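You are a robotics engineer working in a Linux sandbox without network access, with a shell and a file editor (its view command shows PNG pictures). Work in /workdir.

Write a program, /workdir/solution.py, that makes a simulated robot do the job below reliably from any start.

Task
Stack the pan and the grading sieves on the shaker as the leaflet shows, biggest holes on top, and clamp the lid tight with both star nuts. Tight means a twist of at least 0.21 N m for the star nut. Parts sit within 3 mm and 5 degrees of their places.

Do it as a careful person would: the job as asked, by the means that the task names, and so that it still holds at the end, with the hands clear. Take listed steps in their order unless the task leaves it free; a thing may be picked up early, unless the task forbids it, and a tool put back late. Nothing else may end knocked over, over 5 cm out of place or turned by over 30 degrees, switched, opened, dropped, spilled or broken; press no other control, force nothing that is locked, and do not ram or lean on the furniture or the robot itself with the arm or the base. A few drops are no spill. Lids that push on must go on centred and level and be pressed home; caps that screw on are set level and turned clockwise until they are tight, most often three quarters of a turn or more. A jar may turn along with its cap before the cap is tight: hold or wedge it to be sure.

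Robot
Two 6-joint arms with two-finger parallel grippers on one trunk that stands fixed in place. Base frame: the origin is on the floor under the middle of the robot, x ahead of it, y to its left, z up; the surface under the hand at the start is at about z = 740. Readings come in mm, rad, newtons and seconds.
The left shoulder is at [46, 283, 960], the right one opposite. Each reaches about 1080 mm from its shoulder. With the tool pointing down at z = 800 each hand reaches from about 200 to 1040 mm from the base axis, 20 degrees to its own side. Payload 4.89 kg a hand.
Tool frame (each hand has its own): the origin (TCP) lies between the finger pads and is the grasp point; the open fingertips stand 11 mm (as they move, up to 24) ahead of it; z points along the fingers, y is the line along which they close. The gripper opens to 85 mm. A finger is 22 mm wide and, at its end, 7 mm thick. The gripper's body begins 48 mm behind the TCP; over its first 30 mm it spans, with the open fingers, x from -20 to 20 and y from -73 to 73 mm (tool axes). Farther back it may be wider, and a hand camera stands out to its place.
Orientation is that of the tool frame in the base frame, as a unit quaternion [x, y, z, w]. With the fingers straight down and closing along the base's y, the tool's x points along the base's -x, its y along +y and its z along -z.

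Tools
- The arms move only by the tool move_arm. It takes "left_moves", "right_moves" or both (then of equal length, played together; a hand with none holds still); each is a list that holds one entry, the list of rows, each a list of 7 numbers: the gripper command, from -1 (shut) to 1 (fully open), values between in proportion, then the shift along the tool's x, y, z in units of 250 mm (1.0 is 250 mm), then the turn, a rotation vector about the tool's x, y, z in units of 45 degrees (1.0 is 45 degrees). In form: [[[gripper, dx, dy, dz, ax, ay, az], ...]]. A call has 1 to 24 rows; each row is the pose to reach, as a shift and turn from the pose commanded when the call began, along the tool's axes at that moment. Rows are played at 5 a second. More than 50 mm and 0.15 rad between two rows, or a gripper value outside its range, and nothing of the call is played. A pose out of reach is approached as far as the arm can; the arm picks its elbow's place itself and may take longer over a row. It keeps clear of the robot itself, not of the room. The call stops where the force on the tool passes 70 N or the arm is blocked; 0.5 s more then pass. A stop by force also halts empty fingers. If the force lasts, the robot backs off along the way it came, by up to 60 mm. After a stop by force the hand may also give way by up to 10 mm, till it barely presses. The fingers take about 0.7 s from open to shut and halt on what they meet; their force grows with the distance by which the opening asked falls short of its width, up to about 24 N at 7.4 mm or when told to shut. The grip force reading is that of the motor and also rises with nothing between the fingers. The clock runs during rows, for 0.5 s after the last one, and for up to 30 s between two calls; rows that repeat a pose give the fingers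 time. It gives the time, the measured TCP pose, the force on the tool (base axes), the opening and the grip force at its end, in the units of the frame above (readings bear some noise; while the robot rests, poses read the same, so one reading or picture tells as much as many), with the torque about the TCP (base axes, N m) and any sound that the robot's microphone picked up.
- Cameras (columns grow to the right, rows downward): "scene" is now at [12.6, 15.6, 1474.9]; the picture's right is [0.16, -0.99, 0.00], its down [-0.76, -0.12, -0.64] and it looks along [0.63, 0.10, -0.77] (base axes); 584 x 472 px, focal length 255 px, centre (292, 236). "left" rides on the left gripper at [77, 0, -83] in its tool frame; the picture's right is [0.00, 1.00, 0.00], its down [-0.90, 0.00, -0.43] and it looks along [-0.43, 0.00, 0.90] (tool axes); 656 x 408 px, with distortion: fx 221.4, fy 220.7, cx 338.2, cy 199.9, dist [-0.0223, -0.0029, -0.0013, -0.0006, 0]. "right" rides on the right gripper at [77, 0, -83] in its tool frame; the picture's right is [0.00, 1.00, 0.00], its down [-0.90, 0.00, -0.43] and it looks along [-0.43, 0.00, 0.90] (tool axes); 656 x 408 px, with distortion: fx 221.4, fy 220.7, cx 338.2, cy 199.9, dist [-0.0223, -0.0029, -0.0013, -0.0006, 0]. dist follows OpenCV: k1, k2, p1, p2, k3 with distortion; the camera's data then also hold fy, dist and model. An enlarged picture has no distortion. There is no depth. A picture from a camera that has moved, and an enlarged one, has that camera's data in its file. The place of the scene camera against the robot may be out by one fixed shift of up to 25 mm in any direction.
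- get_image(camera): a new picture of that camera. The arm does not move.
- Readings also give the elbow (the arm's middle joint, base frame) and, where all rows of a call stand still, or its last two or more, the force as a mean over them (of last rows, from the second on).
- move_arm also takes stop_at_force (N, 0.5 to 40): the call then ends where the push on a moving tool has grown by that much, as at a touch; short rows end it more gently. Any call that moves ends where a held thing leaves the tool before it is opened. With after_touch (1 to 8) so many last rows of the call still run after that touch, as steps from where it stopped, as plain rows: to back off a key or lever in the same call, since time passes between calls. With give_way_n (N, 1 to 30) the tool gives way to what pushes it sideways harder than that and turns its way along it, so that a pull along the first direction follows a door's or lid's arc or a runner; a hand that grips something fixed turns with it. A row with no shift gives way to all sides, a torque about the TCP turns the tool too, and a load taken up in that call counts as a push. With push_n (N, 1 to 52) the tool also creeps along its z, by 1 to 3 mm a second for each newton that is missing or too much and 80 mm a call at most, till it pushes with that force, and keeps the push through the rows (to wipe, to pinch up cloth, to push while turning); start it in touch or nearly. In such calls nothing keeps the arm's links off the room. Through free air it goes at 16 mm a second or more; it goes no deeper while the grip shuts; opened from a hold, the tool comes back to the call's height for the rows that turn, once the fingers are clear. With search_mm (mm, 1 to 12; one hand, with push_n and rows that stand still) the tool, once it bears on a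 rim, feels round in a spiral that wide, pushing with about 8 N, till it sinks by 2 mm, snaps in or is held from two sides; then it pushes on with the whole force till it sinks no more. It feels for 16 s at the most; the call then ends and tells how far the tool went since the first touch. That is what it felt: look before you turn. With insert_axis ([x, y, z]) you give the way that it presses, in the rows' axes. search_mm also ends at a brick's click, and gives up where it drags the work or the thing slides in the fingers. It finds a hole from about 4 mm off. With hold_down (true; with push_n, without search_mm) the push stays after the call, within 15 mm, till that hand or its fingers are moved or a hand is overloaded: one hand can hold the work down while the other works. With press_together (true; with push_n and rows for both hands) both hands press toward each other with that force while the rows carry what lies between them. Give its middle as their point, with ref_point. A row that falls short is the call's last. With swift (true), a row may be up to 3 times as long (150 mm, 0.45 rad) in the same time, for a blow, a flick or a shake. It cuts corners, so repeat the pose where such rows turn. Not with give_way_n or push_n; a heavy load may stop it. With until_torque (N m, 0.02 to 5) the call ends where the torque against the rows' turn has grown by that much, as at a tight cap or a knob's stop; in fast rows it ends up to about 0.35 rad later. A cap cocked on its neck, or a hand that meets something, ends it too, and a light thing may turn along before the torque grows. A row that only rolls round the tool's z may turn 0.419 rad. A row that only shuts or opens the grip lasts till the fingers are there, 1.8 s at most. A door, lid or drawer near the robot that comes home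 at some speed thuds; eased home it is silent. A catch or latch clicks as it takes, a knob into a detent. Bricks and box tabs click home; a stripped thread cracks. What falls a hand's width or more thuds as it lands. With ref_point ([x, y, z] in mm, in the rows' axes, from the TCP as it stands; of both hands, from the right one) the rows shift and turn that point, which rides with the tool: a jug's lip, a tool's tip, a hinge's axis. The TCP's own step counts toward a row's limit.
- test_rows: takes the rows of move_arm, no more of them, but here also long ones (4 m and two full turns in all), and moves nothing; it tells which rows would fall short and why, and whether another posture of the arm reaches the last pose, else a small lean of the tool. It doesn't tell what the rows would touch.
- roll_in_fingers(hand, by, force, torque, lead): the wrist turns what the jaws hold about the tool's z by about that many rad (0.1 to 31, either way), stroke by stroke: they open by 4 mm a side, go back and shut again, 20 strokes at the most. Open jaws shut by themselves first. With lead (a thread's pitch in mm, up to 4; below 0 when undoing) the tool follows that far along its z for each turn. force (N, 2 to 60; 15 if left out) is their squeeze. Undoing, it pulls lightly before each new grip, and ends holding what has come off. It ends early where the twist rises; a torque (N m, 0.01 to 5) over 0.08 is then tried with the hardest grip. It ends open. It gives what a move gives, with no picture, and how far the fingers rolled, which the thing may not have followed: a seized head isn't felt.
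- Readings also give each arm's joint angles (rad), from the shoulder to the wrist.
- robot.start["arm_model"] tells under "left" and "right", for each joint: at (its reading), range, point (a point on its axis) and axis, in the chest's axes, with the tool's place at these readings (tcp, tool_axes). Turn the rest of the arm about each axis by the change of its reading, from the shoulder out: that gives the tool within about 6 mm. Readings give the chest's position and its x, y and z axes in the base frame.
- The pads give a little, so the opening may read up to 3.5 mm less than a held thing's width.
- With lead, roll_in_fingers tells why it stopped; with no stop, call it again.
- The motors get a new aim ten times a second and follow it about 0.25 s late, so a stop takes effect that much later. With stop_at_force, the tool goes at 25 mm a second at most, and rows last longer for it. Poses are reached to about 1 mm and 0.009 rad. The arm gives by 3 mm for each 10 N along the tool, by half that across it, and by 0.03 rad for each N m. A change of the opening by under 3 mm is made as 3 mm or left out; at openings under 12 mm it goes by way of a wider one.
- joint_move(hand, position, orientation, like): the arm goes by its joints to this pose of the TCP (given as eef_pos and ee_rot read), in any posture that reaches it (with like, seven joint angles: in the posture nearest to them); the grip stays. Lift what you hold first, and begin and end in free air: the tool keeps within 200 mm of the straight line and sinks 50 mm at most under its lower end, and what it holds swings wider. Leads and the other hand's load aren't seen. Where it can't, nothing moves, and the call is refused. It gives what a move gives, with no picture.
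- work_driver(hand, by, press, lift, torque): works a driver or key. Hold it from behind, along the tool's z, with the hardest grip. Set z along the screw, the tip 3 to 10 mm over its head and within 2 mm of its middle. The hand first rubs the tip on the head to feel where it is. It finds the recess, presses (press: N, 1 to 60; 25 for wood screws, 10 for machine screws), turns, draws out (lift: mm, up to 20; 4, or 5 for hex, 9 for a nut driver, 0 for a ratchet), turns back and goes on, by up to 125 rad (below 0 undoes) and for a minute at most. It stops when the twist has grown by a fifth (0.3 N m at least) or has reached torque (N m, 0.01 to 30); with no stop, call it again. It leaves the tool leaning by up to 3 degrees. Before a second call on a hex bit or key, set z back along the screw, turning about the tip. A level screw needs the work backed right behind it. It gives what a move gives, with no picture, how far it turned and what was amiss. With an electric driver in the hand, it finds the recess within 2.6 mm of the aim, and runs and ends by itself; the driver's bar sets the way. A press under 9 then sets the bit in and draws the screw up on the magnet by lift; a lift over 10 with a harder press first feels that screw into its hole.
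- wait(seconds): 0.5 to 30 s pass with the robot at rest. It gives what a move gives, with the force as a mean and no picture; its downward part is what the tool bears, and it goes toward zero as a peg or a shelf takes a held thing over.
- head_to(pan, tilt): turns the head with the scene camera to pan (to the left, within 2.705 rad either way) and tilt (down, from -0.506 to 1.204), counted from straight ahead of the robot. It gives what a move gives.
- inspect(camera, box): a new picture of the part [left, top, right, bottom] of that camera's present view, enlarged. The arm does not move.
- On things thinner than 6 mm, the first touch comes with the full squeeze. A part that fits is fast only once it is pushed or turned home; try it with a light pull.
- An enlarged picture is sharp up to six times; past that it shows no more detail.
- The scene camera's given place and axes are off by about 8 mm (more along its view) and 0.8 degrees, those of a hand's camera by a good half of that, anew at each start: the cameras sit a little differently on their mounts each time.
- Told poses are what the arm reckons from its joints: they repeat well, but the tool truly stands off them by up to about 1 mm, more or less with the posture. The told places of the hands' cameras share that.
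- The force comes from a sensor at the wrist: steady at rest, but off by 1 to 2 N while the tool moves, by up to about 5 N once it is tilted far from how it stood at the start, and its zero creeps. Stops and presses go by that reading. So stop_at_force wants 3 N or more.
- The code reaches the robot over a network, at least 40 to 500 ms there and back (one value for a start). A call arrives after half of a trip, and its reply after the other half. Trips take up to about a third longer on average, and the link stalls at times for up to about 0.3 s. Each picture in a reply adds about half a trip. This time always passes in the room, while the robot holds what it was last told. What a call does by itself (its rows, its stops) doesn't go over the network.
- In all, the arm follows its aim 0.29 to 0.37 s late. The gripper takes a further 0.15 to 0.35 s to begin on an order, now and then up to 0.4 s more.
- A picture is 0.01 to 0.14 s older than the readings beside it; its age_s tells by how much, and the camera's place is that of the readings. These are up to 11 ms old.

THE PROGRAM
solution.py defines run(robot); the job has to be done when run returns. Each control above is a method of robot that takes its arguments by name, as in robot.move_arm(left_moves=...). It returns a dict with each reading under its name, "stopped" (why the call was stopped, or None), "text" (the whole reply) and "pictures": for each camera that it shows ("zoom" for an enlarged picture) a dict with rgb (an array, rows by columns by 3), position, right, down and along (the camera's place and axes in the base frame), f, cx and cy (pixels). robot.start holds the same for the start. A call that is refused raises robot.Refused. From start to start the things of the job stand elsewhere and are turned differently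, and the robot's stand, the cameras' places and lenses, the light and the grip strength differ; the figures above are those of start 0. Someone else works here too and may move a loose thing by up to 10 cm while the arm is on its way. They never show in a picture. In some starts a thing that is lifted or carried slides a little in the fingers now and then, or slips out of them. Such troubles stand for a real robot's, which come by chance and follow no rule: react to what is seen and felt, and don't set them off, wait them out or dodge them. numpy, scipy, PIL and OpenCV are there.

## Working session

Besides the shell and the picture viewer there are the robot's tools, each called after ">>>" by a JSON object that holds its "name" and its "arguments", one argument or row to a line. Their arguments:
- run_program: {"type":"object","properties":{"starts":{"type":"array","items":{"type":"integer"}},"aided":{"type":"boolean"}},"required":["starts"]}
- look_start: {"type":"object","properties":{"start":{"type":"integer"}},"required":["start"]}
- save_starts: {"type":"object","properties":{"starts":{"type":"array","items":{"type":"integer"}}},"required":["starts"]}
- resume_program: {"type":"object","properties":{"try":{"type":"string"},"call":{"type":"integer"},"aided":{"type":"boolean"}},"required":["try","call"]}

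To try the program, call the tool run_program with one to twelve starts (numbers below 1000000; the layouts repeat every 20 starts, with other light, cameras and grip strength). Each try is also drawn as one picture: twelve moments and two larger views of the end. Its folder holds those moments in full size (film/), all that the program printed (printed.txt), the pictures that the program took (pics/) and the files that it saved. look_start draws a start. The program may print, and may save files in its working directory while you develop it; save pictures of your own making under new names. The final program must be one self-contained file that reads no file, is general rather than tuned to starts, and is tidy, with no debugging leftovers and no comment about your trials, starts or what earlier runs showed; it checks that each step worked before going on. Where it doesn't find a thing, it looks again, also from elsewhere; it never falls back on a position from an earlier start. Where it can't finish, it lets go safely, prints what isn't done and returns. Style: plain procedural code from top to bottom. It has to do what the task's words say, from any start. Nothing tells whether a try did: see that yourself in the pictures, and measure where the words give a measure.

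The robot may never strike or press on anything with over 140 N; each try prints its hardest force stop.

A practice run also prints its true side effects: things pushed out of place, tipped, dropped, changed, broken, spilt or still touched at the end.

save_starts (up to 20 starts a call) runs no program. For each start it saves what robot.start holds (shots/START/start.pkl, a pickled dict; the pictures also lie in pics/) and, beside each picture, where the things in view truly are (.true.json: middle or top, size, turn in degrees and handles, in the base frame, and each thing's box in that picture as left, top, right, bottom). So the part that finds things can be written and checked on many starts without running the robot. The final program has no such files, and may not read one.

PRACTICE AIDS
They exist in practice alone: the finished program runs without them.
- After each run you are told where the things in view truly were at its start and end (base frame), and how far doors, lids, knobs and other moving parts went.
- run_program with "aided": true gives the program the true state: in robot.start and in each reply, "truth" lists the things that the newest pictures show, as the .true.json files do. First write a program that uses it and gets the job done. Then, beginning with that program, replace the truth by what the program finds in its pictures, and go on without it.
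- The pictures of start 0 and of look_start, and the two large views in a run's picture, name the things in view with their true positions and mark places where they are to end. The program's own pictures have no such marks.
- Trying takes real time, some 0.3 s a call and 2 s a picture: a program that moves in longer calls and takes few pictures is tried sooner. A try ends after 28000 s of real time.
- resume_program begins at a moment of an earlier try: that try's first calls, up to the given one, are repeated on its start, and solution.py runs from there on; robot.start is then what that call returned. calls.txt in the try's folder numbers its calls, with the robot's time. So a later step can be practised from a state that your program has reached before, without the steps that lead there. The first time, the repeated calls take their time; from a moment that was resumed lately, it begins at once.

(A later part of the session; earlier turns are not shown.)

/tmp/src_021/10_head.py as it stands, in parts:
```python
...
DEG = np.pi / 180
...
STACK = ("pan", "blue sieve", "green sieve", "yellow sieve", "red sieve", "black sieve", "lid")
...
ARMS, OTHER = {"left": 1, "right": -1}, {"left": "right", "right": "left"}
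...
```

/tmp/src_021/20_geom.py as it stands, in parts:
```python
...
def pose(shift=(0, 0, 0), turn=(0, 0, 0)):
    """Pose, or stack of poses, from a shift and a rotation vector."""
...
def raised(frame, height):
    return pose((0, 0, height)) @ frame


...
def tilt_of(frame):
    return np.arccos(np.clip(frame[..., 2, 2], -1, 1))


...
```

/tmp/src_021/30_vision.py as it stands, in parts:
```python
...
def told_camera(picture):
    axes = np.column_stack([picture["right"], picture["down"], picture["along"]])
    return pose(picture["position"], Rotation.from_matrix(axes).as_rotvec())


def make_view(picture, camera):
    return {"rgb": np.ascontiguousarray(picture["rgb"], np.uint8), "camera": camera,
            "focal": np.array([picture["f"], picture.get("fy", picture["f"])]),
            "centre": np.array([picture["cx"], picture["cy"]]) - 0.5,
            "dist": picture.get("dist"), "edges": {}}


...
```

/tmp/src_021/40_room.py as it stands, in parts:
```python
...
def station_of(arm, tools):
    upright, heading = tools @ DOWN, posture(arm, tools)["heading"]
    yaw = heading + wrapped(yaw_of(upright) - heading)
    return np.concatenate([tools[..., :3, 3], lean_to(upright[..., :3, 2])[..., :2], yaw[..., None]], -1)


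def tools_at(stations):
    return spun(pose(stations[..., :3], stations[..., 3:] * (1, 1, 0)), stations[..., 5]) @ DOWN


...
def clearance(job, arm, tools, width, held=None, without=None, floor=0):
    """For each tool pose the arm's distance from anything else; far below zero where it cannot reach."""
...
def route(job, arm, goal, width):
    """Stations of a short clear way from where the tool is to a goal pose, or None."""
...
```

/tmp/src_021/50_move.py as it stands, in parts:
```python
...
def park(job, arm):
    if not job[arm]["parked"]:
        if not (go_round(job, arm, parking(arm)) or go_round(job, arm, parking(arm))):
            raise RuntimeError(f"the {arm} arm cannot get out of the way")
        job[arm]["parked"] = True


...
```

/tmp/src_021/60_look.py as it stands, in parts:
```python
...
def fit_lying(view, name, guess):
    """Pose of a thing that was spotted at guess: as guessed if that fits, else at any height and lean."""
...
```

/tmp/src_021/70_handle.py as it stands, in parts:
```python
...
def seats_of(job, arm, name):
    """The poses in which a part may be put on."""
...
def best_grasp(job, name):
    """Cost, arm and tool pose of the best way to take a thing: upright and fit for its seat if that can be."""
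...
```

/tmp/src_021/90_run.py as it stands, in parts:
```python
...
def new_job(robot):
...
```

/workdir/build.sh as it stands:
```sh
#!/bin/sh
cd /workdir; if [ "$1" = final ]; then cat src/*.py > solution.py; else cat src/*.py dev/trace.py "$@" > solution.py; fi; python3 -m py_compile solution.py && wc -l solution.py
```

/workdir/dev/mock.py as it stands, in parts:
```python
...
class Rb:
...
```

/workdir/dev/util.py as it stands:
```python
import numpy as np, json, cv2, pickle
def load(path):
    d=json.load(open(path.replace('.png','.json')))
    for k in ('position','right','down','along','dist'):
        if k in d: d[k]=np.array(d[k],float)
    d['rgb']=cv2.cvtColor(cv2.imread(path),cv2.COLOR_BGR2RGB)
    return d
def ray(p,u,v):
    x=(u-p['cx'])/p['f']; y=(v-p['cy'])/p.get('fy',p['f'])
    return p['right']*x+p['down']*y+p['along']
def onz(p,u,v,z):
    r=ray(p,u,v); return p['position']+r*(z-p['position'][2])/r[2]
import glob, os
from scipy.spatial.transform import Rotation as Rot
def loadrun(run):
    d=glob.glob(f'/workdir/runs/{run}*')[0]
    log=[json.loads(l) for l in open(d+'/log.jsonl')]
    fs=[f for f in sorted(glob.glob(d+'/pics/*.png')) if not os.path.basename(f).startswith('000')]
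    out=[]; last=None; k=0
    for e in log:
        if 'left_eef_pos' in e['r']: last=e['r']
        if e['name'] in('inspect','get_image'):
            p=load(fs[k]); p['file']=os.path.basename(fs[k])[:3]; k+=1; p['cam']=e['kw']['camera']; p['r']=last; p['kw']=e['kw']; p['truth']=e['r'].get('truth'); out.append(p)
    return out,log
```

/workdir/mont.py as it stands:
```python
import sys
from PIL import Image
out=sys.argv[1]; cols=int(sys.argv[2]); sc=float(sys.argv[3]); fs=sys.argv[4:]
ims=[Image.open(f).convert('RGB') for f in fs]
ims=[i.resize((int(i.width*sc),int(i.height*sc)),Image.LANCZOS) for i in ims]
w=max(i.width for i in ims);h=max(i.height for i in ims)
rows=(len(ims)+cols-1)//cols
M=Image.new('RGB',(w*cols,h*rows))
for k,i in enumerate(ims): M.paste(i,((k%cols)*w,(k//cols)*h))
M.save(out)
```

>>> {"name": "run_program", "arguments": {
  "starts": [52,53,54,55,56,57,58,59,60,61,62,63],
  "aided": false
}}

```text
start 52: the program ran to its end; ended at 611 s after 316 calls; force stops 0; side effects: none; picture: runs/021_start52/film.png
truly, at the start (base frame, mm): catch pan middle [669.0, -362.0, 757.0], turned -118.0 degrees; grading sieve middle [818.0, -24.0, 757.0], turned 39.0 degrees; grading sieve middle [506.0, 37.0, 757.0], turned -148.0 degrees; grading sieve middle [505.0, 379.0, 757.0], turned 63.0 degrees; grading sieve middle [514.0, -168.0, 757.0], turned 87.0 degrees; grading sieve middle [523.0, 239.0, 757.0], turned 91.0 degrees; clamp lid middle [714.0, 322.0, 760.0], turned 176.0 degrees; star nut middle [797.0, -245.0, 750.0], turned 123.0 degrees; star nut middle [621.0, -130.0, 750.0], turned -142.0 degrees
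truly, at the end (base frame, mm): catch pan middle [670.0, 40.0, 801.0], turned -73.0 degrees; grading sieve middle [671.0, 40.0, 829.0], turned -20.0 degrees; grading sieve middle [670.0, 39.0, 857.0], turned -162.0 degrees; grading sieve middle [670.0, 39.0, 885.0], turned 19.0 degrees; grading sieve middle [670.0, 40.0, 913.0], turned 117.0 degrees; grading sieve middle [670.0, 40.0, 941.0], turned 104.0 degrees; clamp lid middle [670.0, 41.0, 973.0], turned 90.0 degrees; star nut middle [670.0, -30.0, 980.0], turned -161.0 degrees; star nut middle [670.0, 110.0, 980.0], turned 128.0 degrees
The first nut holds 0.33 N m.
The second nut holds 0.33 N m.

start 53: the program ran to its end; ended at 585 s after 301 calls; force stops 0; side effects: none; picture: runs/021_start53/film.png
truly, at the start (base frame, mm): catch pan middle [611.0, -412.0, 757.0], turned 1.0 degrees; grading sieve middle [855.0, 204.0, 757.0], turned -123.0 degrees; grading sieve middle [563.0, -224.0, 757.0], turned 1.0 degrees; grading sieve middle [525.0, 256.0, 757.0], turned -80.0 degrees; grading sieve middle [908.0, -258.0, 757.0], turned -167.0 degrees; grading sieve middle [685.0, 168.0, 757.0], turned -19.0 degrees; clamp lid middle [826.0, 410.0, 760.0], turned -105.0 degrees; star nut middle [897.0, -21.0, 750.0], turned 113.0 degrees; star nut middle [633.0, -58.0, 750.0], turned -52.0 degrees
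truly, at the end (base frame, mm): catch pan middle [770.0, -10.0, 801.0], turned 61.0 degrees; grading sieve middle [770.0, -10.0, 829.0], turned -139.0 degrees; grading sieve middle [771.0, -11.0, 857.0], turned 30.0 degrees; grading sieve middle [772.0, -11.0, 885.0], turned -126.0 degrees; grading sieve middle [771.0, -10.0, 913.0], turned -151.0 degrees; grading sieve middle [771.0, -11.0, 941.0], turned -48.0 degrees; clamp lid middle [771.0, -11.0, 973.0], turned -90.0 degrees; star nut middle [770.0, 60.0, 980.0], turned 114.0 degrees; star nut middle [770.0, -80.0, 980.0], turned -61.0 degrees
The first nut holds 0.40 N m.
The second nut holds 0.59 N m.

start 54: the program ran to its end; ended at 682 s after 309 calls; force stops 0; side effects: none; picture: runs/021_start54/film.png
truly, at the start (base frame, mm): catch pan middle [713.0, -242.0, 757.0], turned -35.0 degrees; grading sieve middle [876.0, 353.0, 757.0], turned 163.0 degrees; grading sieve middle [582.0, -12.0, 757.0], turned -129.0 degrees; grading sieve middle [659.0, 459.0, 757.0], turned 7.0 degrees; grading sieve middle [980.0, -90.0, 757.0], turned -1.0 degrees; grading sieve middle [602.0, 178.0, 757.0], turned -38.0 degrees; clamp lid middle [842.0, 537.0, 760.0], turned -117.0 degrees; star nut middle [956.0, 156.0, 750.0], turned 172.0 degrees; star nut middle [851.0, -88.0, 750.0], turned -128.0 degrees
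truly, at the end (base frame, mm): catch pan middle [769.0, 89.0, 801.0], turned 9.0 degrees; grading sieve middle [769.0, 90.0, 829.0], turned 162.0 degrees; grading sieve middle [770.0, 90.0, 857.0], turned -100.0 degrees; grading sieve middle [769.0, 90.0, 885.0], turned -51.0 degrees; grading sieve middle [769.0, 90.0, 913.0], turned 30.0 degrees; grading sieve middle [770.0, 90.0, 941.0], turned -23.0 degrees; clamp lid middle [770.0, 89.0, 973.0], turned -90.0 degrees; star nut middle [770.0, 160.0, 980.0], turned 151.0 degrees; star nut middle [770.0, 20.0, 980.0], turned 159.0 degrees
The first nut holds 0.34 N m.
The second nut holds 0.39 N m.

start 55: the program ran to its end; ended at 577 s after 295 calls; force stops 0; side effects: none; picture: runs/021_start55/film.png
truly, at the start (base frame, mm): catch pan middle [526.0, -464.0, 757.0], turned 50.0 degrees; grading sieve middle [545.0, 253.0, 757.0], turned 88.0 degrees; grading sieve middle [580.0, -218.0, 757.0], turned 99.0 degrees; grading sieve middle [624.0, 420.0, 757.0], turned 90.0 degrees; grading sieve middle [826.0, -302.0, 757.0], turned 21.0 degrees; grading sieve middle [876.0, -94.0, 757.0], turned 117.0 degrees; clamp lid middle [743.0, 241.0, 760.0], turned -1.0 degrees; star nut middle [524.0, -26.0, 750.0], turned 140.0 degrees; star nut middle [752.0, -169.0, 750.0], turned 127.0 degrees
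truly, at the end (base frame, mm): catch pan middle [671.0, -10.0, 801.0], turned 112.0 degrees; grading sieve middle [671.0, -10.0, 829.0], turned 59.0 degrees; grading sieve middle [671.0, -9.0, 857.0], turned 130.0 degrees; grading sieve middle [671.0, -10.0, 885.0], turned 119.0 degrees; grading sieve middle [671.0, -10.0, 913.0], turned 22.0 degrees; grading sieve middle [671.0, -10.0, 941.0], turned 117.0 degrees; clamp lid middle [670.0, -10.0, 973.0], turned -90.0 degrees; star nut middle [670.0, 60.0, 980.0], turned 61.0 degrees; star nut middle [670.0, -80.0, 980.0], turned 126.0 degrees
The first nut holds 0.32 N m.
The second nut holds 0.50 N m.

start 56: the program ran to its end; ended at 673 s after 345 calls; force stops 0; side effects: none; picture: runs/021_start56/film.png
truly, at the start (base frame, mm): catch pan middle [532.0, -294.0, 757.0], turned -141.0 degrees; grading sieve middle [731.0, 161.0, 757.0], turned -13.0 degrees; grading sieve middle [432.0, -47.0, 757.0], turned -9.0 degrees; grading sieve middle [440.0, 263.0, 757.0], turned 17.0 degrees; grading sieve middle [692.0, -343.0, 757.0], turned 136.0 degrees; grading sieve middle [483.0, 99.0, 757.0], turned -22.0 degrees; clamp lid middle [720.0, 328.0, 760.0], turned -4.0 degrees; star nut middle [702.0, -224.0, 750.0], turned -119.0 degrees; star nut middle [806.0, -105.0, 750.0], turned 119.0 degrees
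truly, at the end (base frame, mm): catch pan middle [620.0, -60.0, 801.0], turned -111.0 degrees; grading sieve middle [620.0, -60.0, 829.0], turned -13.0 degrees; grading sieve middle [620.0, -60.0, 857.0], turned 6.0 degrees; grading sieve middle [620.0, -60.0, 885.0], turned -29.0 degrees; grading sieve middle [620.0, -60.0, 913.0], turned 123.0 degrees; grading sieve middle [620.0, -60.0, 941.0], turned -23.0 degrees; clamp lid middle [621.0, -60.0, 973.0], turned -90.0 degrees; star nut middle [620.0, 10.0, 980.0], turned 150.0 degrees; star nut middle [620.0, -130.0, 980.0], turned -171.0 degrees
The first nut holds 0.33 N m.
The second nut holds 0.33 N m.

start 57: the program ran to its end; ended at 593 s after 293 calls; force stops 0; side effects: none; picture: runs/021_start57/film.png
truly, at the start (base frame, mm): catch pan middle [420.0, -290.0, 757.0], turned -86.0 degrees; grading sieve middle [728.0, 231.0, 757.0], turned 40.0 degrees; grading sieve middle [424.0, -89.0, 757.0], turned -121.0 degrees; grading sieve middle [533.0, 415.0, 757.0], turned -174.0 degrees; grading sieve middle [623.0, -307.0, 757.0], turned -155.0 degrees; grading sieve middle [537.0, 229.0, 757.0], turned 30.0 degrees; clamp lid middle [710.0, 408.0, 760.0], turned -31.0 degrees; star nut middle [805.0, 29.0, 750.0], turned 68.0 degrees; star nut middle [760.0, -69.0, 750.0], turned -26.0 degrees
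truly, at the end (base frame, mm): catch pan middle [620.0, 40.0, 801.0], turned -40.0 degrees; grading sieve middle [621.0, 40.0, 829.0], turned 40.0 degrees; grading sieve middle [620.0, 40.0, 857.0], turned -90.0 degrees; grading sieve middle [620.0, 40.0, 885.0], turned 127.0 degrees; grading sieve middle [620.0, 40.0, 913.0], turned -124.0 degrees; grading sieve middle [621.0, 40.0, 941.0], turned -1.0 degrees; clamp lid middle [620.0, 39.0, 973.0], turned -90.0 degrees; star nut middle [620.0, 110.0, 980.0], turned 23.0 degrees; star nut middle [620.0, -30.0, 980.0], turned -36.0 degrees
The first nut holds 0.41 N m.
The second nut holds 0.43 N m.

start 58: the program ran to its end; ended at 413 s after 200 calls; force stops 0; side effects: none; picture: runs/021_start58/film.png
truly, at the start (base frame, mm): catch pan middle [684.0, -277.0, 757.0], turned -82.0 degrees; grading sieve middle [784.0, 294.0, 757.0], turned 90.0 degrees; grading sieve middle [545.0, -124.0, 757.0], turned -13.0 degrees; grading sieve middle [600.0, 469.0, 757.0], turned -169.0 degrees; grading sieve middle [831.0, -172.0, 757.0], turned -117.0 degrees; grading sieve middle [552.0, 212.0, 757.0], turned 46.0 degrees; clamp lid middle [810.0, 456.0, 760.0], turned -154.0 degrees; star nut middle [860.0, -30.0, 750.0], turned 0.0 degrees; star nut middle [598.0, 33.0, 750.0], turned -53.0 degrees
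truly, at the end (base frame, mm): catch pan middle [721.0, 90.0, 801.0], turned -27.0 degrees; grading sieve middle [720.0, 90.0, 829.0], turned 79.0 degrees; grading sieve middle [720.0, 89.0, 857.0], turned 18.0 degrees; grading sieve middle [720.0, 89.0, 885.0], turned 129.0 degrees; grading sieve middle [720.0, 88.0, 913.0], turned -101.0 degrees; grading sieve middle [720.0, 89.0, 941.0], turned 16.0 degrees; clamp lid middle [718.0, 87.0, 982.0], turned -88.0 degrees; star nut middle [742.0, -28.0, 752.0], turned 73.0 degrees; star nut middle [598.0, 33.0, 750.0], turned -53.0 degrees
Stopped: row 1 steps farther than a row can; nothing moved
Not done: the first nut is not in its place.
Not done: the second nut is not in its place.

start 59: the program ran to its end; ended at 677 s after 292 calls; force stops 0; side effects: none; picture: runs/021_start59/film.png
truly, at the start (base frame, mm): catch pan middle [673.0, -327.0, 757.0], turned -94.0 degrees; grading sieve middle [699.0, 219.0, 757.0], turned 171.0 degrees; grading sieve middle [820.0, 3.0, 757.0], turned -144.0 degrees; grading sieve middle [460.0, 461.0, 757.0], turned -99.0 degrees; grading sieve middle [357.0, -130.0, 757.0], turned -70.0 degrees; grading sieve middle [392.0, 172.0, 757.0], turned -51.0 degrees; clamp lid middle [728.0, 399.0, 760.0], turned 167.0 degrees; star nut middle [427.0, 25.0, 750.0], turned -22.0 degrees; star nut middle [520.0, -163.0, 750.0], turned -139.0 degrees
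truly, at the end (base frame, mm): catch pan middle [620.0, 40.0, 801.0], turned -48.0 degrees; grading sieve middle [620.0, 40.0, 829.0], turned -174.0 degrees; grading sieve middle [620.0, 41.0, 857.0], turned -160.0 degrees; grading sieve middle [620.0, 40.0, 885.0], turned -160.0 degrees; grading sieve middle [620.0, 40.0, 913.0], turned -83.0 degrees; grading sieve middle [620.0, 40.0, 941.0], turned -22.0 degrees; clamp lid middle [619.0, 40.0, 973.0], turned 90.0 degrees; star nut middle [620.0, -30.0, 980.0], turned 12.0 degrees; star nut middle [620.0, 110.0, 980.0], turned 109.0 degrees
The first nut holds 0.43 N m.
The second nut holds 0.36 N m.

start 60: the program ran to its end; ended at 591 s after 302 calls; force stops 0; side effects: none; picture: runs/021_start60/film.png
truly, at the start (base frame, mm): catch pan middle [524.0, -284.0, 757.0], turned 66.0 degrees; grading sieve middle [818.0, 119.0, 757.0], turned 83.0 degrees; grading sieve middle [563.0, -63.0, 757.0], turned 108.0 degrees; grading sieve middle [378.0, 386.0, 757.0], turned 173.0 degrees; grading sieve middle [732.0, -218.0, 757.0], turned 21.0 degrees; grading sieve middle [506.0, 179.0, 757.0], turned 75.0 degrees; clamp lid middle [723.0, 331.0, 760.0], turned -17.0 degrees; star nut middle [809.0, -45.0, 750.0], turned -9.0 degrees; star nut middle [827.0, 9.0, 750.0], turned -97.0 degrees
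truly, at the end (base frame, mm): catch pan middle [670.0, 90.0, 801.0], turned 124.0 degrees; grading sieve middle [670.0, 90.0, 829.0], turned -20.0 degrees; grading sieve middle [670.0, 89.0, 857.0], turned 138.0 degrees; grading sieve middle [670.0, 89.0, 885.0], turned 98.0 degrees; grading sieve middle [670.0, 88.0, 913.0], turned 6.0 degrees; grading sieve middle [670.0, 89.0, 941.0], turned 60.0 degrees; clamp lid middle [670.0, 89.0, 973.0], turned -90.0 degrees; star nut middle [670.0, 20.0, 980.0], turned -32.0 degrees; star nut middle [670.0, 160.0, 980.0], turned -177.0 degrees
The first nut holds 0.44 N m.
The second nut holds 0.37 N m.

start 61: the program ran to its end; ended at 604 s after 287 calls; force stops 0; side effects: none; picture: runs/021_start61/film.png
truly, at the start (base frame, mm): catch pan middle [709.0, -103.0, 757.0], turned 56.0 degrees; grading sieve middle [785.0, 357.0, 757.0], turned -167.0 degrees; grading sieve middle [538.0, -91.0, 757.0], turned -29.0 degrees; grading sieve middle [646.0, 518.0, 757.0], turned 19.0 degrees; grading sieve middle [879.0, -147.0, 757.0], turned 140.0 degrees; grading sieve middle [516.0, 304.0, 757.0], turned -124.0 degrees; clamp lid middle [806.0, 544.0, 760.0], turned -75.0 degrees; star nut middle [856.0, 261.0, 750.0], turned -108.0 degrees; star nut middle [856.0, 131.0, 750.0], turned -47.0 degrees
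truly, at the end (base frame, mm): catch pan middle [720.0, 139.0, 801.0], turned 86.0 degrees; grading sieve middle [721.0, 140.0, 829.0], turned -153.0 degrees; grading sieve middle [720.0, 140.0, 857.0], turned -1.0 degrees; grading sieve middle [721.0, 140.0, 885.0], turned -27.0 degrees; grading sieve middle [720.0, 140.0, 913.0], turned 156.0 degrees; grading sieve middle [720.0, 140.0, 941.0], turned -155.0 degrees; clamp lid middle [720.0, 140.0, 973.0], turned -90.0 degrees; star nut middle [720.0, 210.0, 980.0], turned 169.0 degrees; star nut middle [720.0, 70.0, 980.0], turned 4.0 degrees
The first nut holds 0.44 N m.
The second nut holds 0.38 N m.

start 62: the program ran to its end; ended at 738 s after 351 calls; force stops 0; side effects: none; picture: runs/021_start62/film.png
truly, at the start (base frame, mm): catch pan middle [606.0, -312.0, 757.0], turned -173.0 degrees; grading sieve middle [902.0, 135.0, 757.0], turned -131.0 degrees; grading sieve middle [816.0, -169.0, 757.0], turned 73.0 degrees; grading sieve middle [614.0, 317.0, 757.0], turned -155.0 degrees; grading sieve middle [897.0, -331.0, 757.0], turned 74.0 degrees; grading sieve middle [580.0, 174.0, 757.0], turned 174.0 degrees; clamp lid middle [839.0, 456.0, 760.0], turned -140.0 degrees; star nut middle [764.0, 225.0, 750.0], turned 123.0 degrees; star nut middle [609.0, 81.0, 750.0], turned 85.0 degrees
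truly, at the end (base frame, mm): catch pan middle [770.0, 40.0, 801.0], turned -80.0 degrees; grading sieve middle [770.0, 40.0, 829.0], turned -43.0 degrees; grading sieve middle [769.0, 40.0, 857.0], turned 75.0 degrees; grading sieve middle [770.0, 40.0, 885.0], turned -167.0 degrees; grading sieve middle [770.0, 40.0, 913.0], turned 135.0 degrees; grading sieve middle [770.0, 39.0, 941.0], turned 146.0 degrees; clamp lid middle [770.0, 39.0, 973.0], turned -90.0 degrees; star nut middle [770.0, -30.0, 980.0], turned 116.0 degrees; star nut middle [770.0, 110.0, 980.0], turned 98.0 degrees
The first nut holds 0.36 N m.
The second nut holds 0.33 N m.

start 63: the program ran to its end; ended at 138 s after 92 calls; force stops 0; side effects: none; picture: runs/021_start63/film.png
truly, at the start (base frame, mm): catch pan middle [588.0, -322.0, 757.0], turned -89.0 degrees; grading sieve middle [1015.0, -21.0, 757.0], turned -124.0 degrees; grading sieve middle [689.0, -167.0, 757.0], turned -34.0 degrees; grading sieve middle [720.0, 391.0, 757.0], turned -2.0 degrees; grading sieve middle [916.0, -414.0, 757.0], turned 73.0 degrees; grading sieve middle [734.0, 245.0, 757.0], turned -125.0 degrees; clamp lid middle [926.0, 381.0, 760.0], turned -14.0 degrees; star nut middle [896.0, -109.0, 750.0], turned 75.0 degrees; star nut middle [828.0, -206.0, 750.0], turned 143.0 degrees
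truly, at the end (base frame, mm): catch pan middle [821.0, 40.0, 801.0], turned -29.0 degrees; grading sieve middle [1083.0, 36.0, 757.0], turned -124.0 degrees; grading sieve middle [689.0, -167.0, 757.0], turned -34.0 degrees; grading sieve middle [720.0, 391.0, 757.0], turned -2.0 degrees; grading sieve middle [916.0, -414.0, 757.0], turned 73.0 degrees; grading sieve middle [734.0, 245.0, 757.0], turned -125.0 degrees; clamp lid middle [926.0, 381.0, 760.0], turned -14.0 degrees; star nut middle [896.0, -109.0, 750.0], turned 75.0 degrees; star nut middle [828.0, -206.0, 750.0], turned 143.0 degrees
Stopped: no hand can take the blue sieve where it lies
Not done: the blue sieve is not in its place.
Not done: the green sieve is not in its place.
Not done: the yellow sieve is not in its place.
Not done: the red sieve is not in its place.
Not done: the black sieve is not in its place.
Not done: the lid is not in its place.
Not done: the first nut is not in its place.
Not done: the second nut is not in its place.
```

```bash
cd /workdir; tail -45 runs/021_start58/calls.txt | tr '\n' ';' | sed 's/ s / /g'; echo; ls runs/021_start58 runs/021_start58/film; ls runs/021_start58/pics | grep png | tail -14 | tr '\n' ' '
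```

```text
155 310.1 move_arm;156 310.4 get_image;157 311.0 inspect;158 313.8 move_arm;159 316.9 move_arm;160 318.8 move_arm;161 321.1 move_arm;162 324.9 move_arm;163 325.2 inspect;164 328.2 move_arm;165 328.5 inspect;166 331.0 move_arm;167 334.6 move_arm;168 337.9 move_arm;169 338.2 inspect;170 340.9 move_arm;171 342.5 move_arm;172 342.9 inspect;173 347.3 move_arm;174 351.7 move_arm;175 352.0 get_image;176 352.6 inspect;177 358.3 move_arm;178 361.1 move_arm;179 363.3 move_arm;180 365.5 move_arm;181 367.3 move_arm;182 369.1 move_arm;183 369.4 get_image;184 370.0 inspect;185 376.9 move_arm;186 377.2 get_image;187 377.8 inspect;188 383.3 move_arm;189 386.1 move_arm;190 388.2 move_arm;191 390.4 move_arm;192 392.4 move_arm;193 394.6 move_arm;194 396.4 move_arm;195 396.7 get_image;196 397.6 inspect;197 404.7 move_arm;198 408.8 move_arm;199 413.1 move_arm;
runs/021_start58:
calls.txt
film
film.png
pics
printed.txt
solution.py

runs/021_start58/film:
00_0s.png
01_29s.png
02_48s.png
03_78s.png
04_97s.png
05_125s.png
06_149s.png
07_188s.png
08_228s.png
09_285s.png
10_335s.png
11_413s.png
189_left.png 190_zoom.png 197_zoom.png 199_zoom.png 204_zoom.png 207_zoom.png 210_right.png 211_zoom.png 219_right.png 220_zoom.png 223_right.png 224_zoom.png 232_right.png 233_zoom.png 
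```

View /workdir/runs/021_start58/film.png

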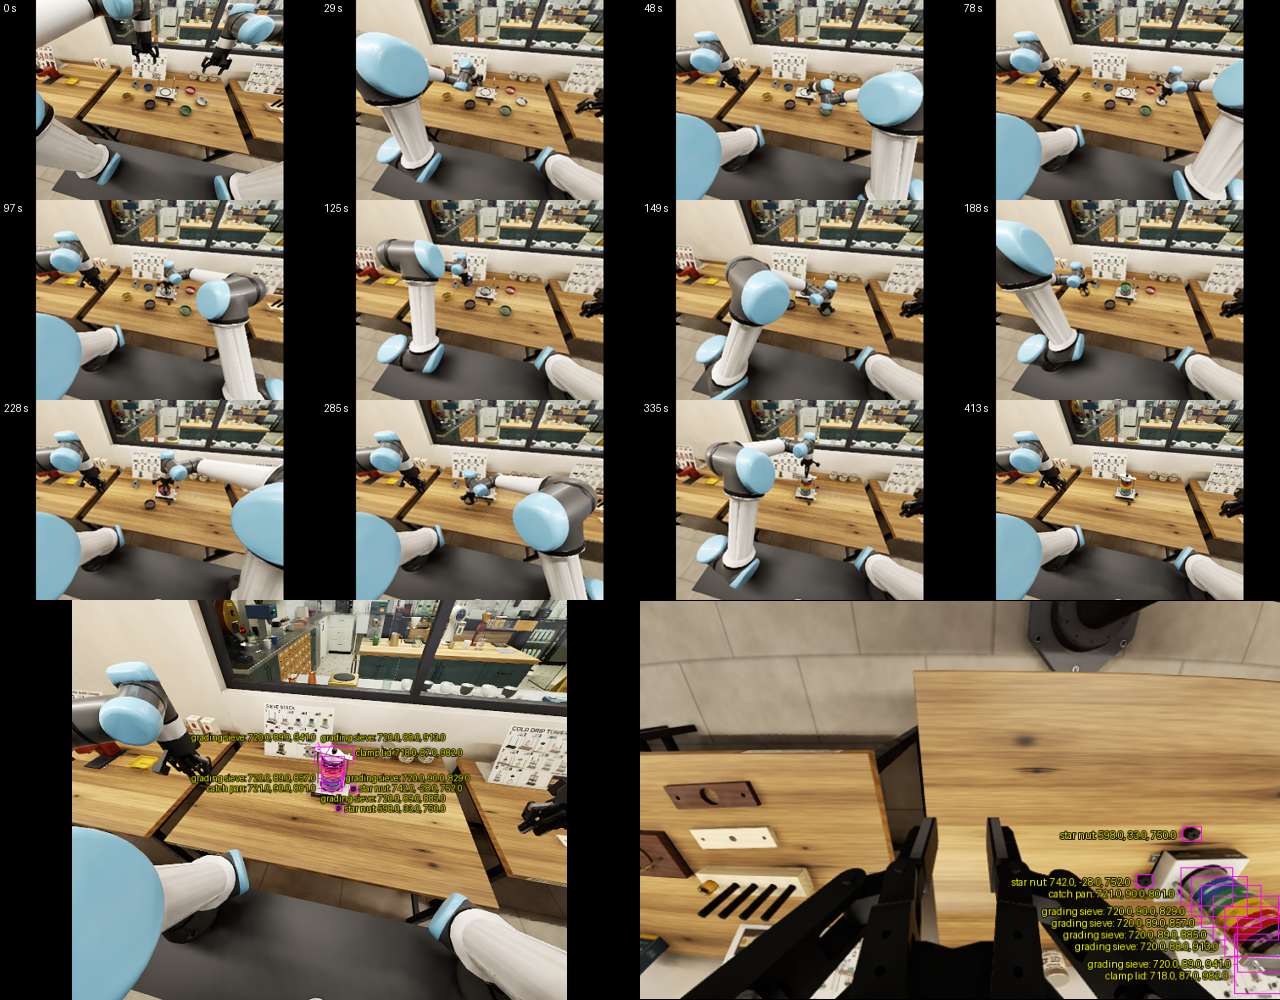

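```bash
cd /workdir/runs/021_start58/pics && python3 /workdir/mont.py /tmp/a.png 3 0.72 207_zoom.png 210_right.png 211_zoom.png 219_right.png 220_zoom.png 223_right.png 224_zoom.png 232_right.png 233_zoom.png
```

```text
(no output)
```

View /tmp/a.png

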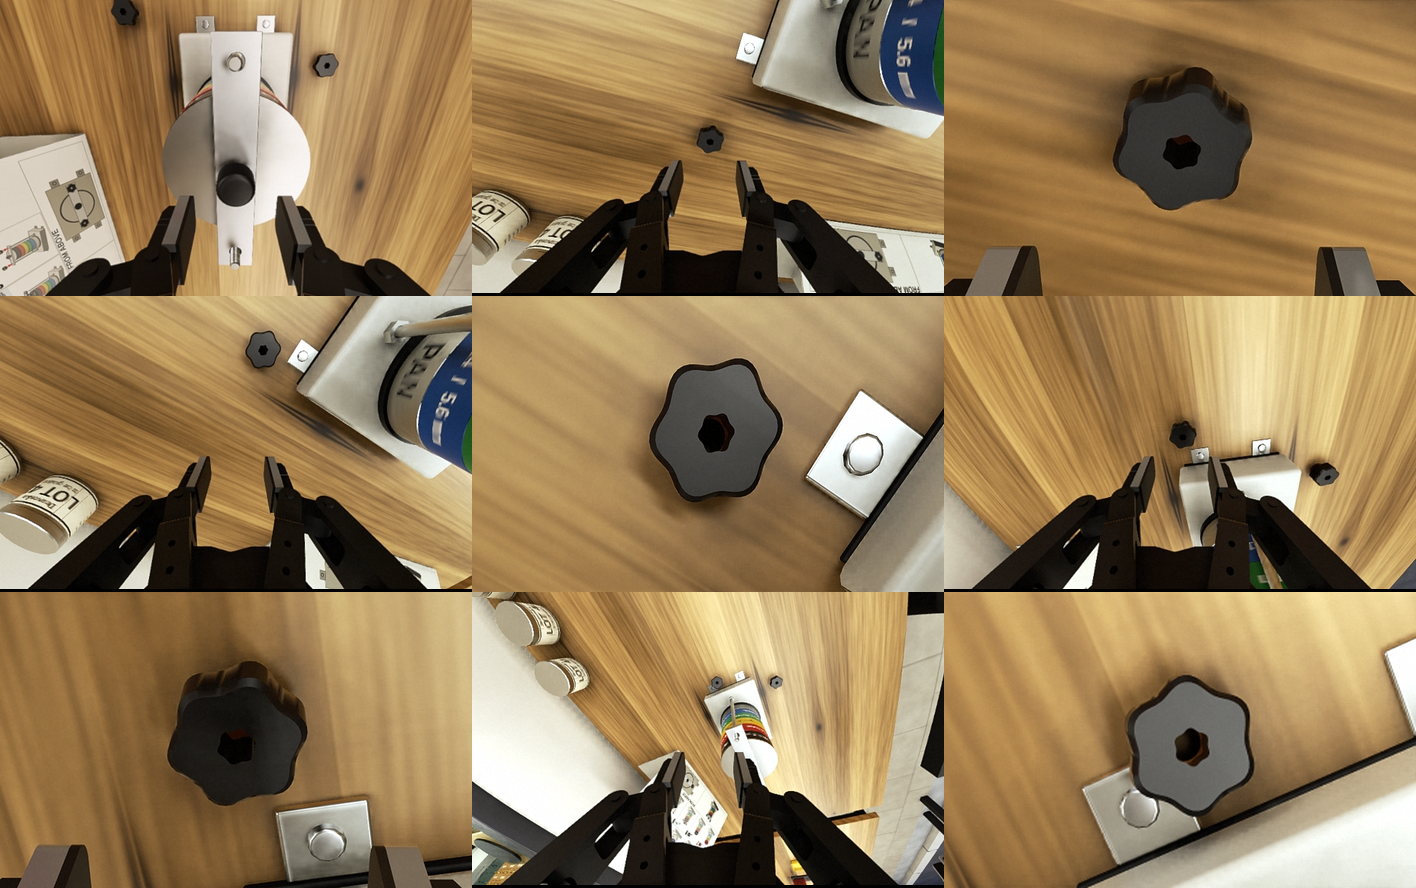

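```bash
cd /workdir && ./build.sh && python3 - <<'E'
import json
for n in ('210_right','219_right','223_right','232_right'):
    j=json.load(open(f'/workdir/runs/021_start58/pics/{n}.json')); print(n,{k:j[k] for k in j if k in('position','along','right')})
E
```

```text
1575 solution.py
210_right {'position': [786.5, -51.1, 920.3], 'right': [-0.2581, 0.9661, 0.0031], 'along': [0.4129, 0.1132, -0.9037]}
219_right {'position': [792.6, -70.3, 919.0], 'right': [-0.496, 0.8683, -0.0135], 'along': [0.3979, 0.2134, -0.8923]}
223_right {'position': [764.5, -130.7, 921.5], 'right': [-0.9871, 0.1601, -0.0014], 'along': [0.0692, 0.4187, -0.9055]}
232_right {'position': [691.8, -117.0, 1188.5], 'right': [-0.9103, 0.4117, -0.0427], 'along': [0.2459, 0.4551, -0.8558]}
```

>>> {"name": "run_program", "arguments": {
  "starts": [58,63],
  "aided": true
}}

```text
start 58: the program ran to its end; ended at 650 s after 287 calls; force stops 0; side effects: none; picture: runs/022_start58/film.png
truly, at the start (base frame, mm): catch pan middle [684.0, -277.0, 757.0], turned -82.0 degrees; grading sieve middle [784.0, 294.0, 757.0], turned 90.0 degrees; grading sieve middle [545.0, -124.0, 757.0], turned -13.0 degrees; grading sieve middle [600.0, 469.0, 757.0], turned -169.0 degrees; grading sieve middle [831.0, -172.0, 757.0], turned -117.0 degrees; grading sieve middle [552.0, 212.0, 757.0], turned 46.0 degrees; clamp lid middle [810.0, 456.0, 760.0], turned -154.0 degrees; star nut middle [860.0, -30.0, 750.0], turned 0.0 degrees; star nut middle [598.0, 33.0, 750.0], turned -53.0 degrees
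truly, at the end (base frame, mm): catch pan middle [720.0, 89.0, 801.0], turned -22.0 degrees; grading sieve middle [720.0, 89.0, 829.0], turned 92.0 degrees; grading sieve middle [720.0, 89.0, 857.0], turned 18.0 degrees; grading sieve middle [720.0, 89.0, 885.0], turned 130.0 degrees; grading sieve middle [720.0, 89.0, 913.0], turned -99.0 degrees; grading sieve middle [720.0, 89.0, 941.0], turned 17.0 degrees; clamp lid middle [720.0, 89.0, 973.0], turned -90.0 degrees; star nut middle [720.0, 20.0, 980.0], turned 55.0 degrees; star nut middle [720.0, 160.0, 980.0], turned -53.0 degrees
The first nut holds 0.44 N m.
The second nut holds 0.39 N m.
real 932 s, cpu 42 s

start 63: the program ran to its end; ended at 596 s after 298 calls; force stops 0; side effects: none; picture: runs/022_start63/film.png
truly, at the start (base frame, mm): catch pan middle [588.0, -322.0, 757.0], turned -89.0 degrees; grading sieve middle [1015.0, -21.0, 757.0], turned -124.0 degrees; grading sieve middle [689.0, -167.0, 757.0], turned -34.0 degrees; grading sieve middle [720.0, 391.0, 757.0], turned -2.0 degrees; grading sieve middle [916.0, -414.0, 757.0], turned 73.0 degrees; grading sieve middle [734.0, 245.0, 757.0], turned -125.0 degrees; clamp lid middle [926.0, 381.0, 760.0], turned -14.0 degrees; star nut middle [896.0, -109.0, 750.0], turned 75.0 degrees; star nut middle [828.0, -206.0, 750.0], turned 143.0 degrees
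truly, at the end (base frame, mm): catch pan middle [820.0, 41.0, 801.0], turned -29.0 degrees; grading sieve middle [820.0, 41.0, 829.0], turned -111.0 degrees; grading sieve middle [820.0, 40.0, 857.0], turned -3.0 degrees; grading sieve middle [820.0, 40.0, 885.0], turned -15.0 degrees; grading sieve middle [820.0, 40.0, 913.0], turned 88.0 degrees; grading sieve middle [820.0, 41.0, 941.0], turned -153.0 degrees; clamp lid middle [820.0, 40.0, 973.0], turned -90.0 degrees; star nut middle [820.0, -30.0, 980.0], turned 61.0 degrees; star nut middle [820.0, 110.0, 980.0], turned 112.0 degrees
The first nut holds 0.33 N m.
The second nut holds 0.44 N m.
real 859 s, cpu 48 s
```

```bash
cd /workdir && cat > dev/probe.py <<'E'
def run(robot):
    s = robot.start
    print(s.get("time_s"), s.get("stopped"), *[s.get("right_" + k) for k in ("eef_pos", "ee_rot", "width", "ft_force", "joint angles")])
    print([(t["name"][-4:], t["centre"], t.get("tilt")) for t in robot.get_image(camera="scene").get("truth", []) if "nut" in t["name"] or "lid" in t["name"]])
    robot.inspect(camera="scene", box=[230, 80, 420, 260]); robot.get_image(camera="right"); robot.get_image(camera="left")
E
cp dev/probe.py solution.py
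```

```text
(no output)
```

>>> {"name": "resume_program", "arguments": {
  "try": "021_start58",
  "call": 192,
  "aided": true
}}

```text
start 58: the program ran to its end; ended at 394 s after 4 calls; force stops 0; side effects: none; picture: runs/023_start58/film.png
truly, at the start (base frame, mm): catch pan middle [684.0, -277.0, 757.0], turned -82.0 degrees; grading sieve middle [784.0, 294.0, 757.0], turned 90.0 degrees; grading sieve middle [545.0, -124.0, 757.0], turned -13.0 degrees; grading sieve middle [600.0, 469.0, 757.0], turned -169.0 degrees; grading sieve middle [831.0, -172.0, 757.0], turned -117.0 degrees; grading sieve middle [552.0, 212.0, 757.0], turned 46.0 degrees; clamp lid middle [810.0, 456.0, 760.0], turned -154.0 degrees; star nut middle [860.0, -30.0, 750.0], turned 0.0 degrees; star nut middle [598.0, 33.0, 750.0], turned -53.0 degrees
truly, at the end (base frame, mm): catch pan middle [721.0, 90.0, 801.0], turned -27.0 degrees; grading sieve middle [720.0, 90.0, 829.0], turned 79.0 degrees; grading sieve middle [720.0, 89.0, 857.0], turned 18.0 degrees; grading sieve middle [720.0, 89.0, 885.0], turned 129.0 degrees; grading sieve middle [720.0, 88.0, 913.0], turned -101.0 degrees; grading sieve middle [720.0, 89.0, 941.0], turned 16.0 degrees; clamp lid middle [720.0, 89.0, 973.0], turned -90.0 degrees; star nut middle [742.0, -28.0, 752.0], turned 73.0 degrees; star nut middle [598.0, 33.0, 750.0], turned -53.0 degrees
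392.4 stopped in row 6 (right hand): the held thing left the tool; the commanded pose is now the measured one [729.2, -39.8, 1052.8] [-0.542, 0.839, 0.008, 0.053] 0.0 [0.2, -0.3, -0.6] [0.328, 0.604, 0.0, 1.033, 1.737, 1.529, -0.819]
[(' lid', [720.0, 89.0, 973.0], 0), (' nut', [742.0, -28.0, 752.0], 13), (' nut', [598.0, 33.0, 750.0], 0)]
```

>>> {"name": "resume_program", "arguments": {
  "try": "021_start58",
  "call": 197,
  "aided": true
}}

```text
start 58: the program ran to its end; ended at 407 s after 4 calls; force stops 1, the hardest at 207 N; side effects: grade lid is still touched; picture: runs/024_start58/film.png
truly, at the start (base frame, mm): catch pan middle [684.0, -277.0, 757.0], turned -82.0 degrees; grading sieve middle [784.0, 294.0, 757.0], turned 90.0 degrees; grading sieve middle [545.0, -124.0, 757.0], turned -13.0 degrees; grading sieve middle [600.0, 469.0, 757.0], turned -169.0 degrees; grading sieve middle [831.0, -172.0, 757.0], turned -117.0 degrees; grading sieve middle [552.0, 212.0, 757.0], turned 46.0 degrees; clamp lid middle [810.0, 456.0, 760.0], turned -154.0 degrees; star nut middle [860.0, -30.0, 750.0], turned 0.0 degrees; star nut middle [598.0, 33.0, 750.0], turned -53.0 degrees
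truly, at the end (base frame, mm): catch pan middle [721.0, 90.0, 801.0], turned -27.0 degrees; grading sieve middle [720.0, 90.0, 829.0], turned 79.0 degrees; grading sieve middle [720.0, 89.0, 857.0], turned 18.0 degrees; grading sieve middle [720.0, 89.0, 885.0], turned 129.0 degrees; grading sieve middle [720.0, 90.0, 913.0], turned -100.0 degrees; grading sieve middle [720.0, 90.0, 941.0], turned 17.0 degrees; clamp lid middle [720.0, 90.0, 975.0], turned -89.0 degrees; star nut middle [699.0, -58.0, 750.0], turned -30.0 degrees; star nut middle [598.0, 33.0, 750.0], turned -53.0 degrees
405.0 stopped in row 5 (right hand): the force on the tool passed its limit at 207 N (the readings are from after the stop); the commanded pose is now the measured one [660.1, 17.1, 946.2] [-0.581, 0.813, 0.018, 0.018] 44.2 [-3.0, -1.3, 4.2] [0.435, 0.623, 0.0, 1.258, 1.911, 1.529, -0.806]
[(' lid', [720.0, 90.0, 975.0], 2), (' nut', [699.0, -58.0, 750.0], 0), (' nut', [598.0, 33.0, 750.0], 0)]
```

```bash
cd /workdir && ./build.sh final && cd dev && sed -n 1,25p data.py | cut -c1-200 && cat > /tmp/d58.py <<'E'
import sys; sys.path.insert(0,'.')
from mock import *
st=pickle.load(open('/workdir/shots/0/start.pkl','rb'))
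rb=Rb(st); rb.cur='first nut'; job=new_job(rb); job['shaker']=pose((720,90,784))
for a in ARMS: job[a]['shaker']=job['shaker']; park(job,a)
for n in STACK: job['things'][n]=seats_of(job,'left',n)[0]; job['done'].append(n)
p='/workdir/runs/021_start58/pics/233_zoom'; j=json.load(open(p+'.json')); j['rgb']=cv2.imread(p+'.png')[...,::-1]
v=make_view(j,told_camera(j)); f,q=fit_lying(v,'first nut',pose((742,-28,740))); print(f[:3,3],f[:3,2],tilt_of(f)/DEG,q)
f[:3,3]=np.array([742,-28,752])-10*f[:3,2]
job['things']['first nut']=f; job['things']['second nut']=pose((598,33,740))
rb.now=job['now']=dict(job['now'],right_eef_pos=[729.2,-39.8,1112.8],right_ee_rot=[-0.542,0.839,0.008,0.053],right_width=40); job['right']['parked']=False
c,arm,g=best_grasp(job,'first nut'); print(c,arm,station_of(arm,g)*[1,1,1,57,57,57])
r=route(job,arm,raised(g,70),44); print(r*[1,1,1,57,57,57])
for a,b in zip(r,r[1:]): print(clearance(job,arm,tools_at(np.linspace(a,b,14)),44).round())
E
python3 /tmp/d58.py
```

```text
1507 solution.py
import sys,time; sys.path.insert(0,'/workdir/dev')
from util import *
np.set_printoptions(suppress=True,linewidth=200,precision=2)
for f in sorted(glob.glob('/workdir/src/*.py')): exec(compile(open(f).read(),f,'exec'))
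NAMES=STACK+('lid','nut','nut')
def truth(s):
    T={}
    for c in('scene','left','right'):
        for t in json.load(open(f'/workdir/shots/{s%20}/pics/000_{c}.true.json'))['things']: T.setdefault(tuple(t['centre']),t)
    L=[t for t in json.load(open(f'/workdir/shots/{s%20}/pics/000_scene.true.json'))['things'] if t['name'] in('catch pan','grading sieve','clamp lid')]
    assert len(L)==7
    return L+[t for t in T.values() if t['name']=='star nut']
NOM=pose([77,0,-83],Rot.from_matrix(np.array([[0,1,0],[-.9028,0,-.43],[-.43,0,.9028]]).T).as_rotvec())
def rawview(p):
    v=make_view(p,told_camera(p))
    if p['position'][2]<1400: v['tool']=v['camera']@np.linalg.inv(NOM); v['width']=85
    return v
def allviews():
    for s in range(20):
        d=pickle.load(open(f'/workdir/shots/{s}/start.pkl','rb'))
        for c in('scene','left','right'): yield s,c,rawview(d['pictures'][c])
    for d in sorted(glob.glob('/workdir/runs/010*')):
        for f in sorted(glob.glob(d+'/pics/00[4567]*.png')): yield int(d[-2:]),f.split('_')[-1][:-4],rawview(load(f))
[744.99 -34.65 740.02] [-0.07 -0.02  1.  ] 4.068665122671593 1.0
108.65838027454475 right [740.65 -30.53 770.01   8.94  -4.29  87.03]
[[ 729.2   -39.8  1112.8     4.05   -4.58   65.39]
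 [ 740.65  -30.53  840.01    8.94   -4.29   87.03]]
[109.  90.  71.  53.  39.  26.  19.  18.  17.  15.   9.   6.   6.   6.]
```

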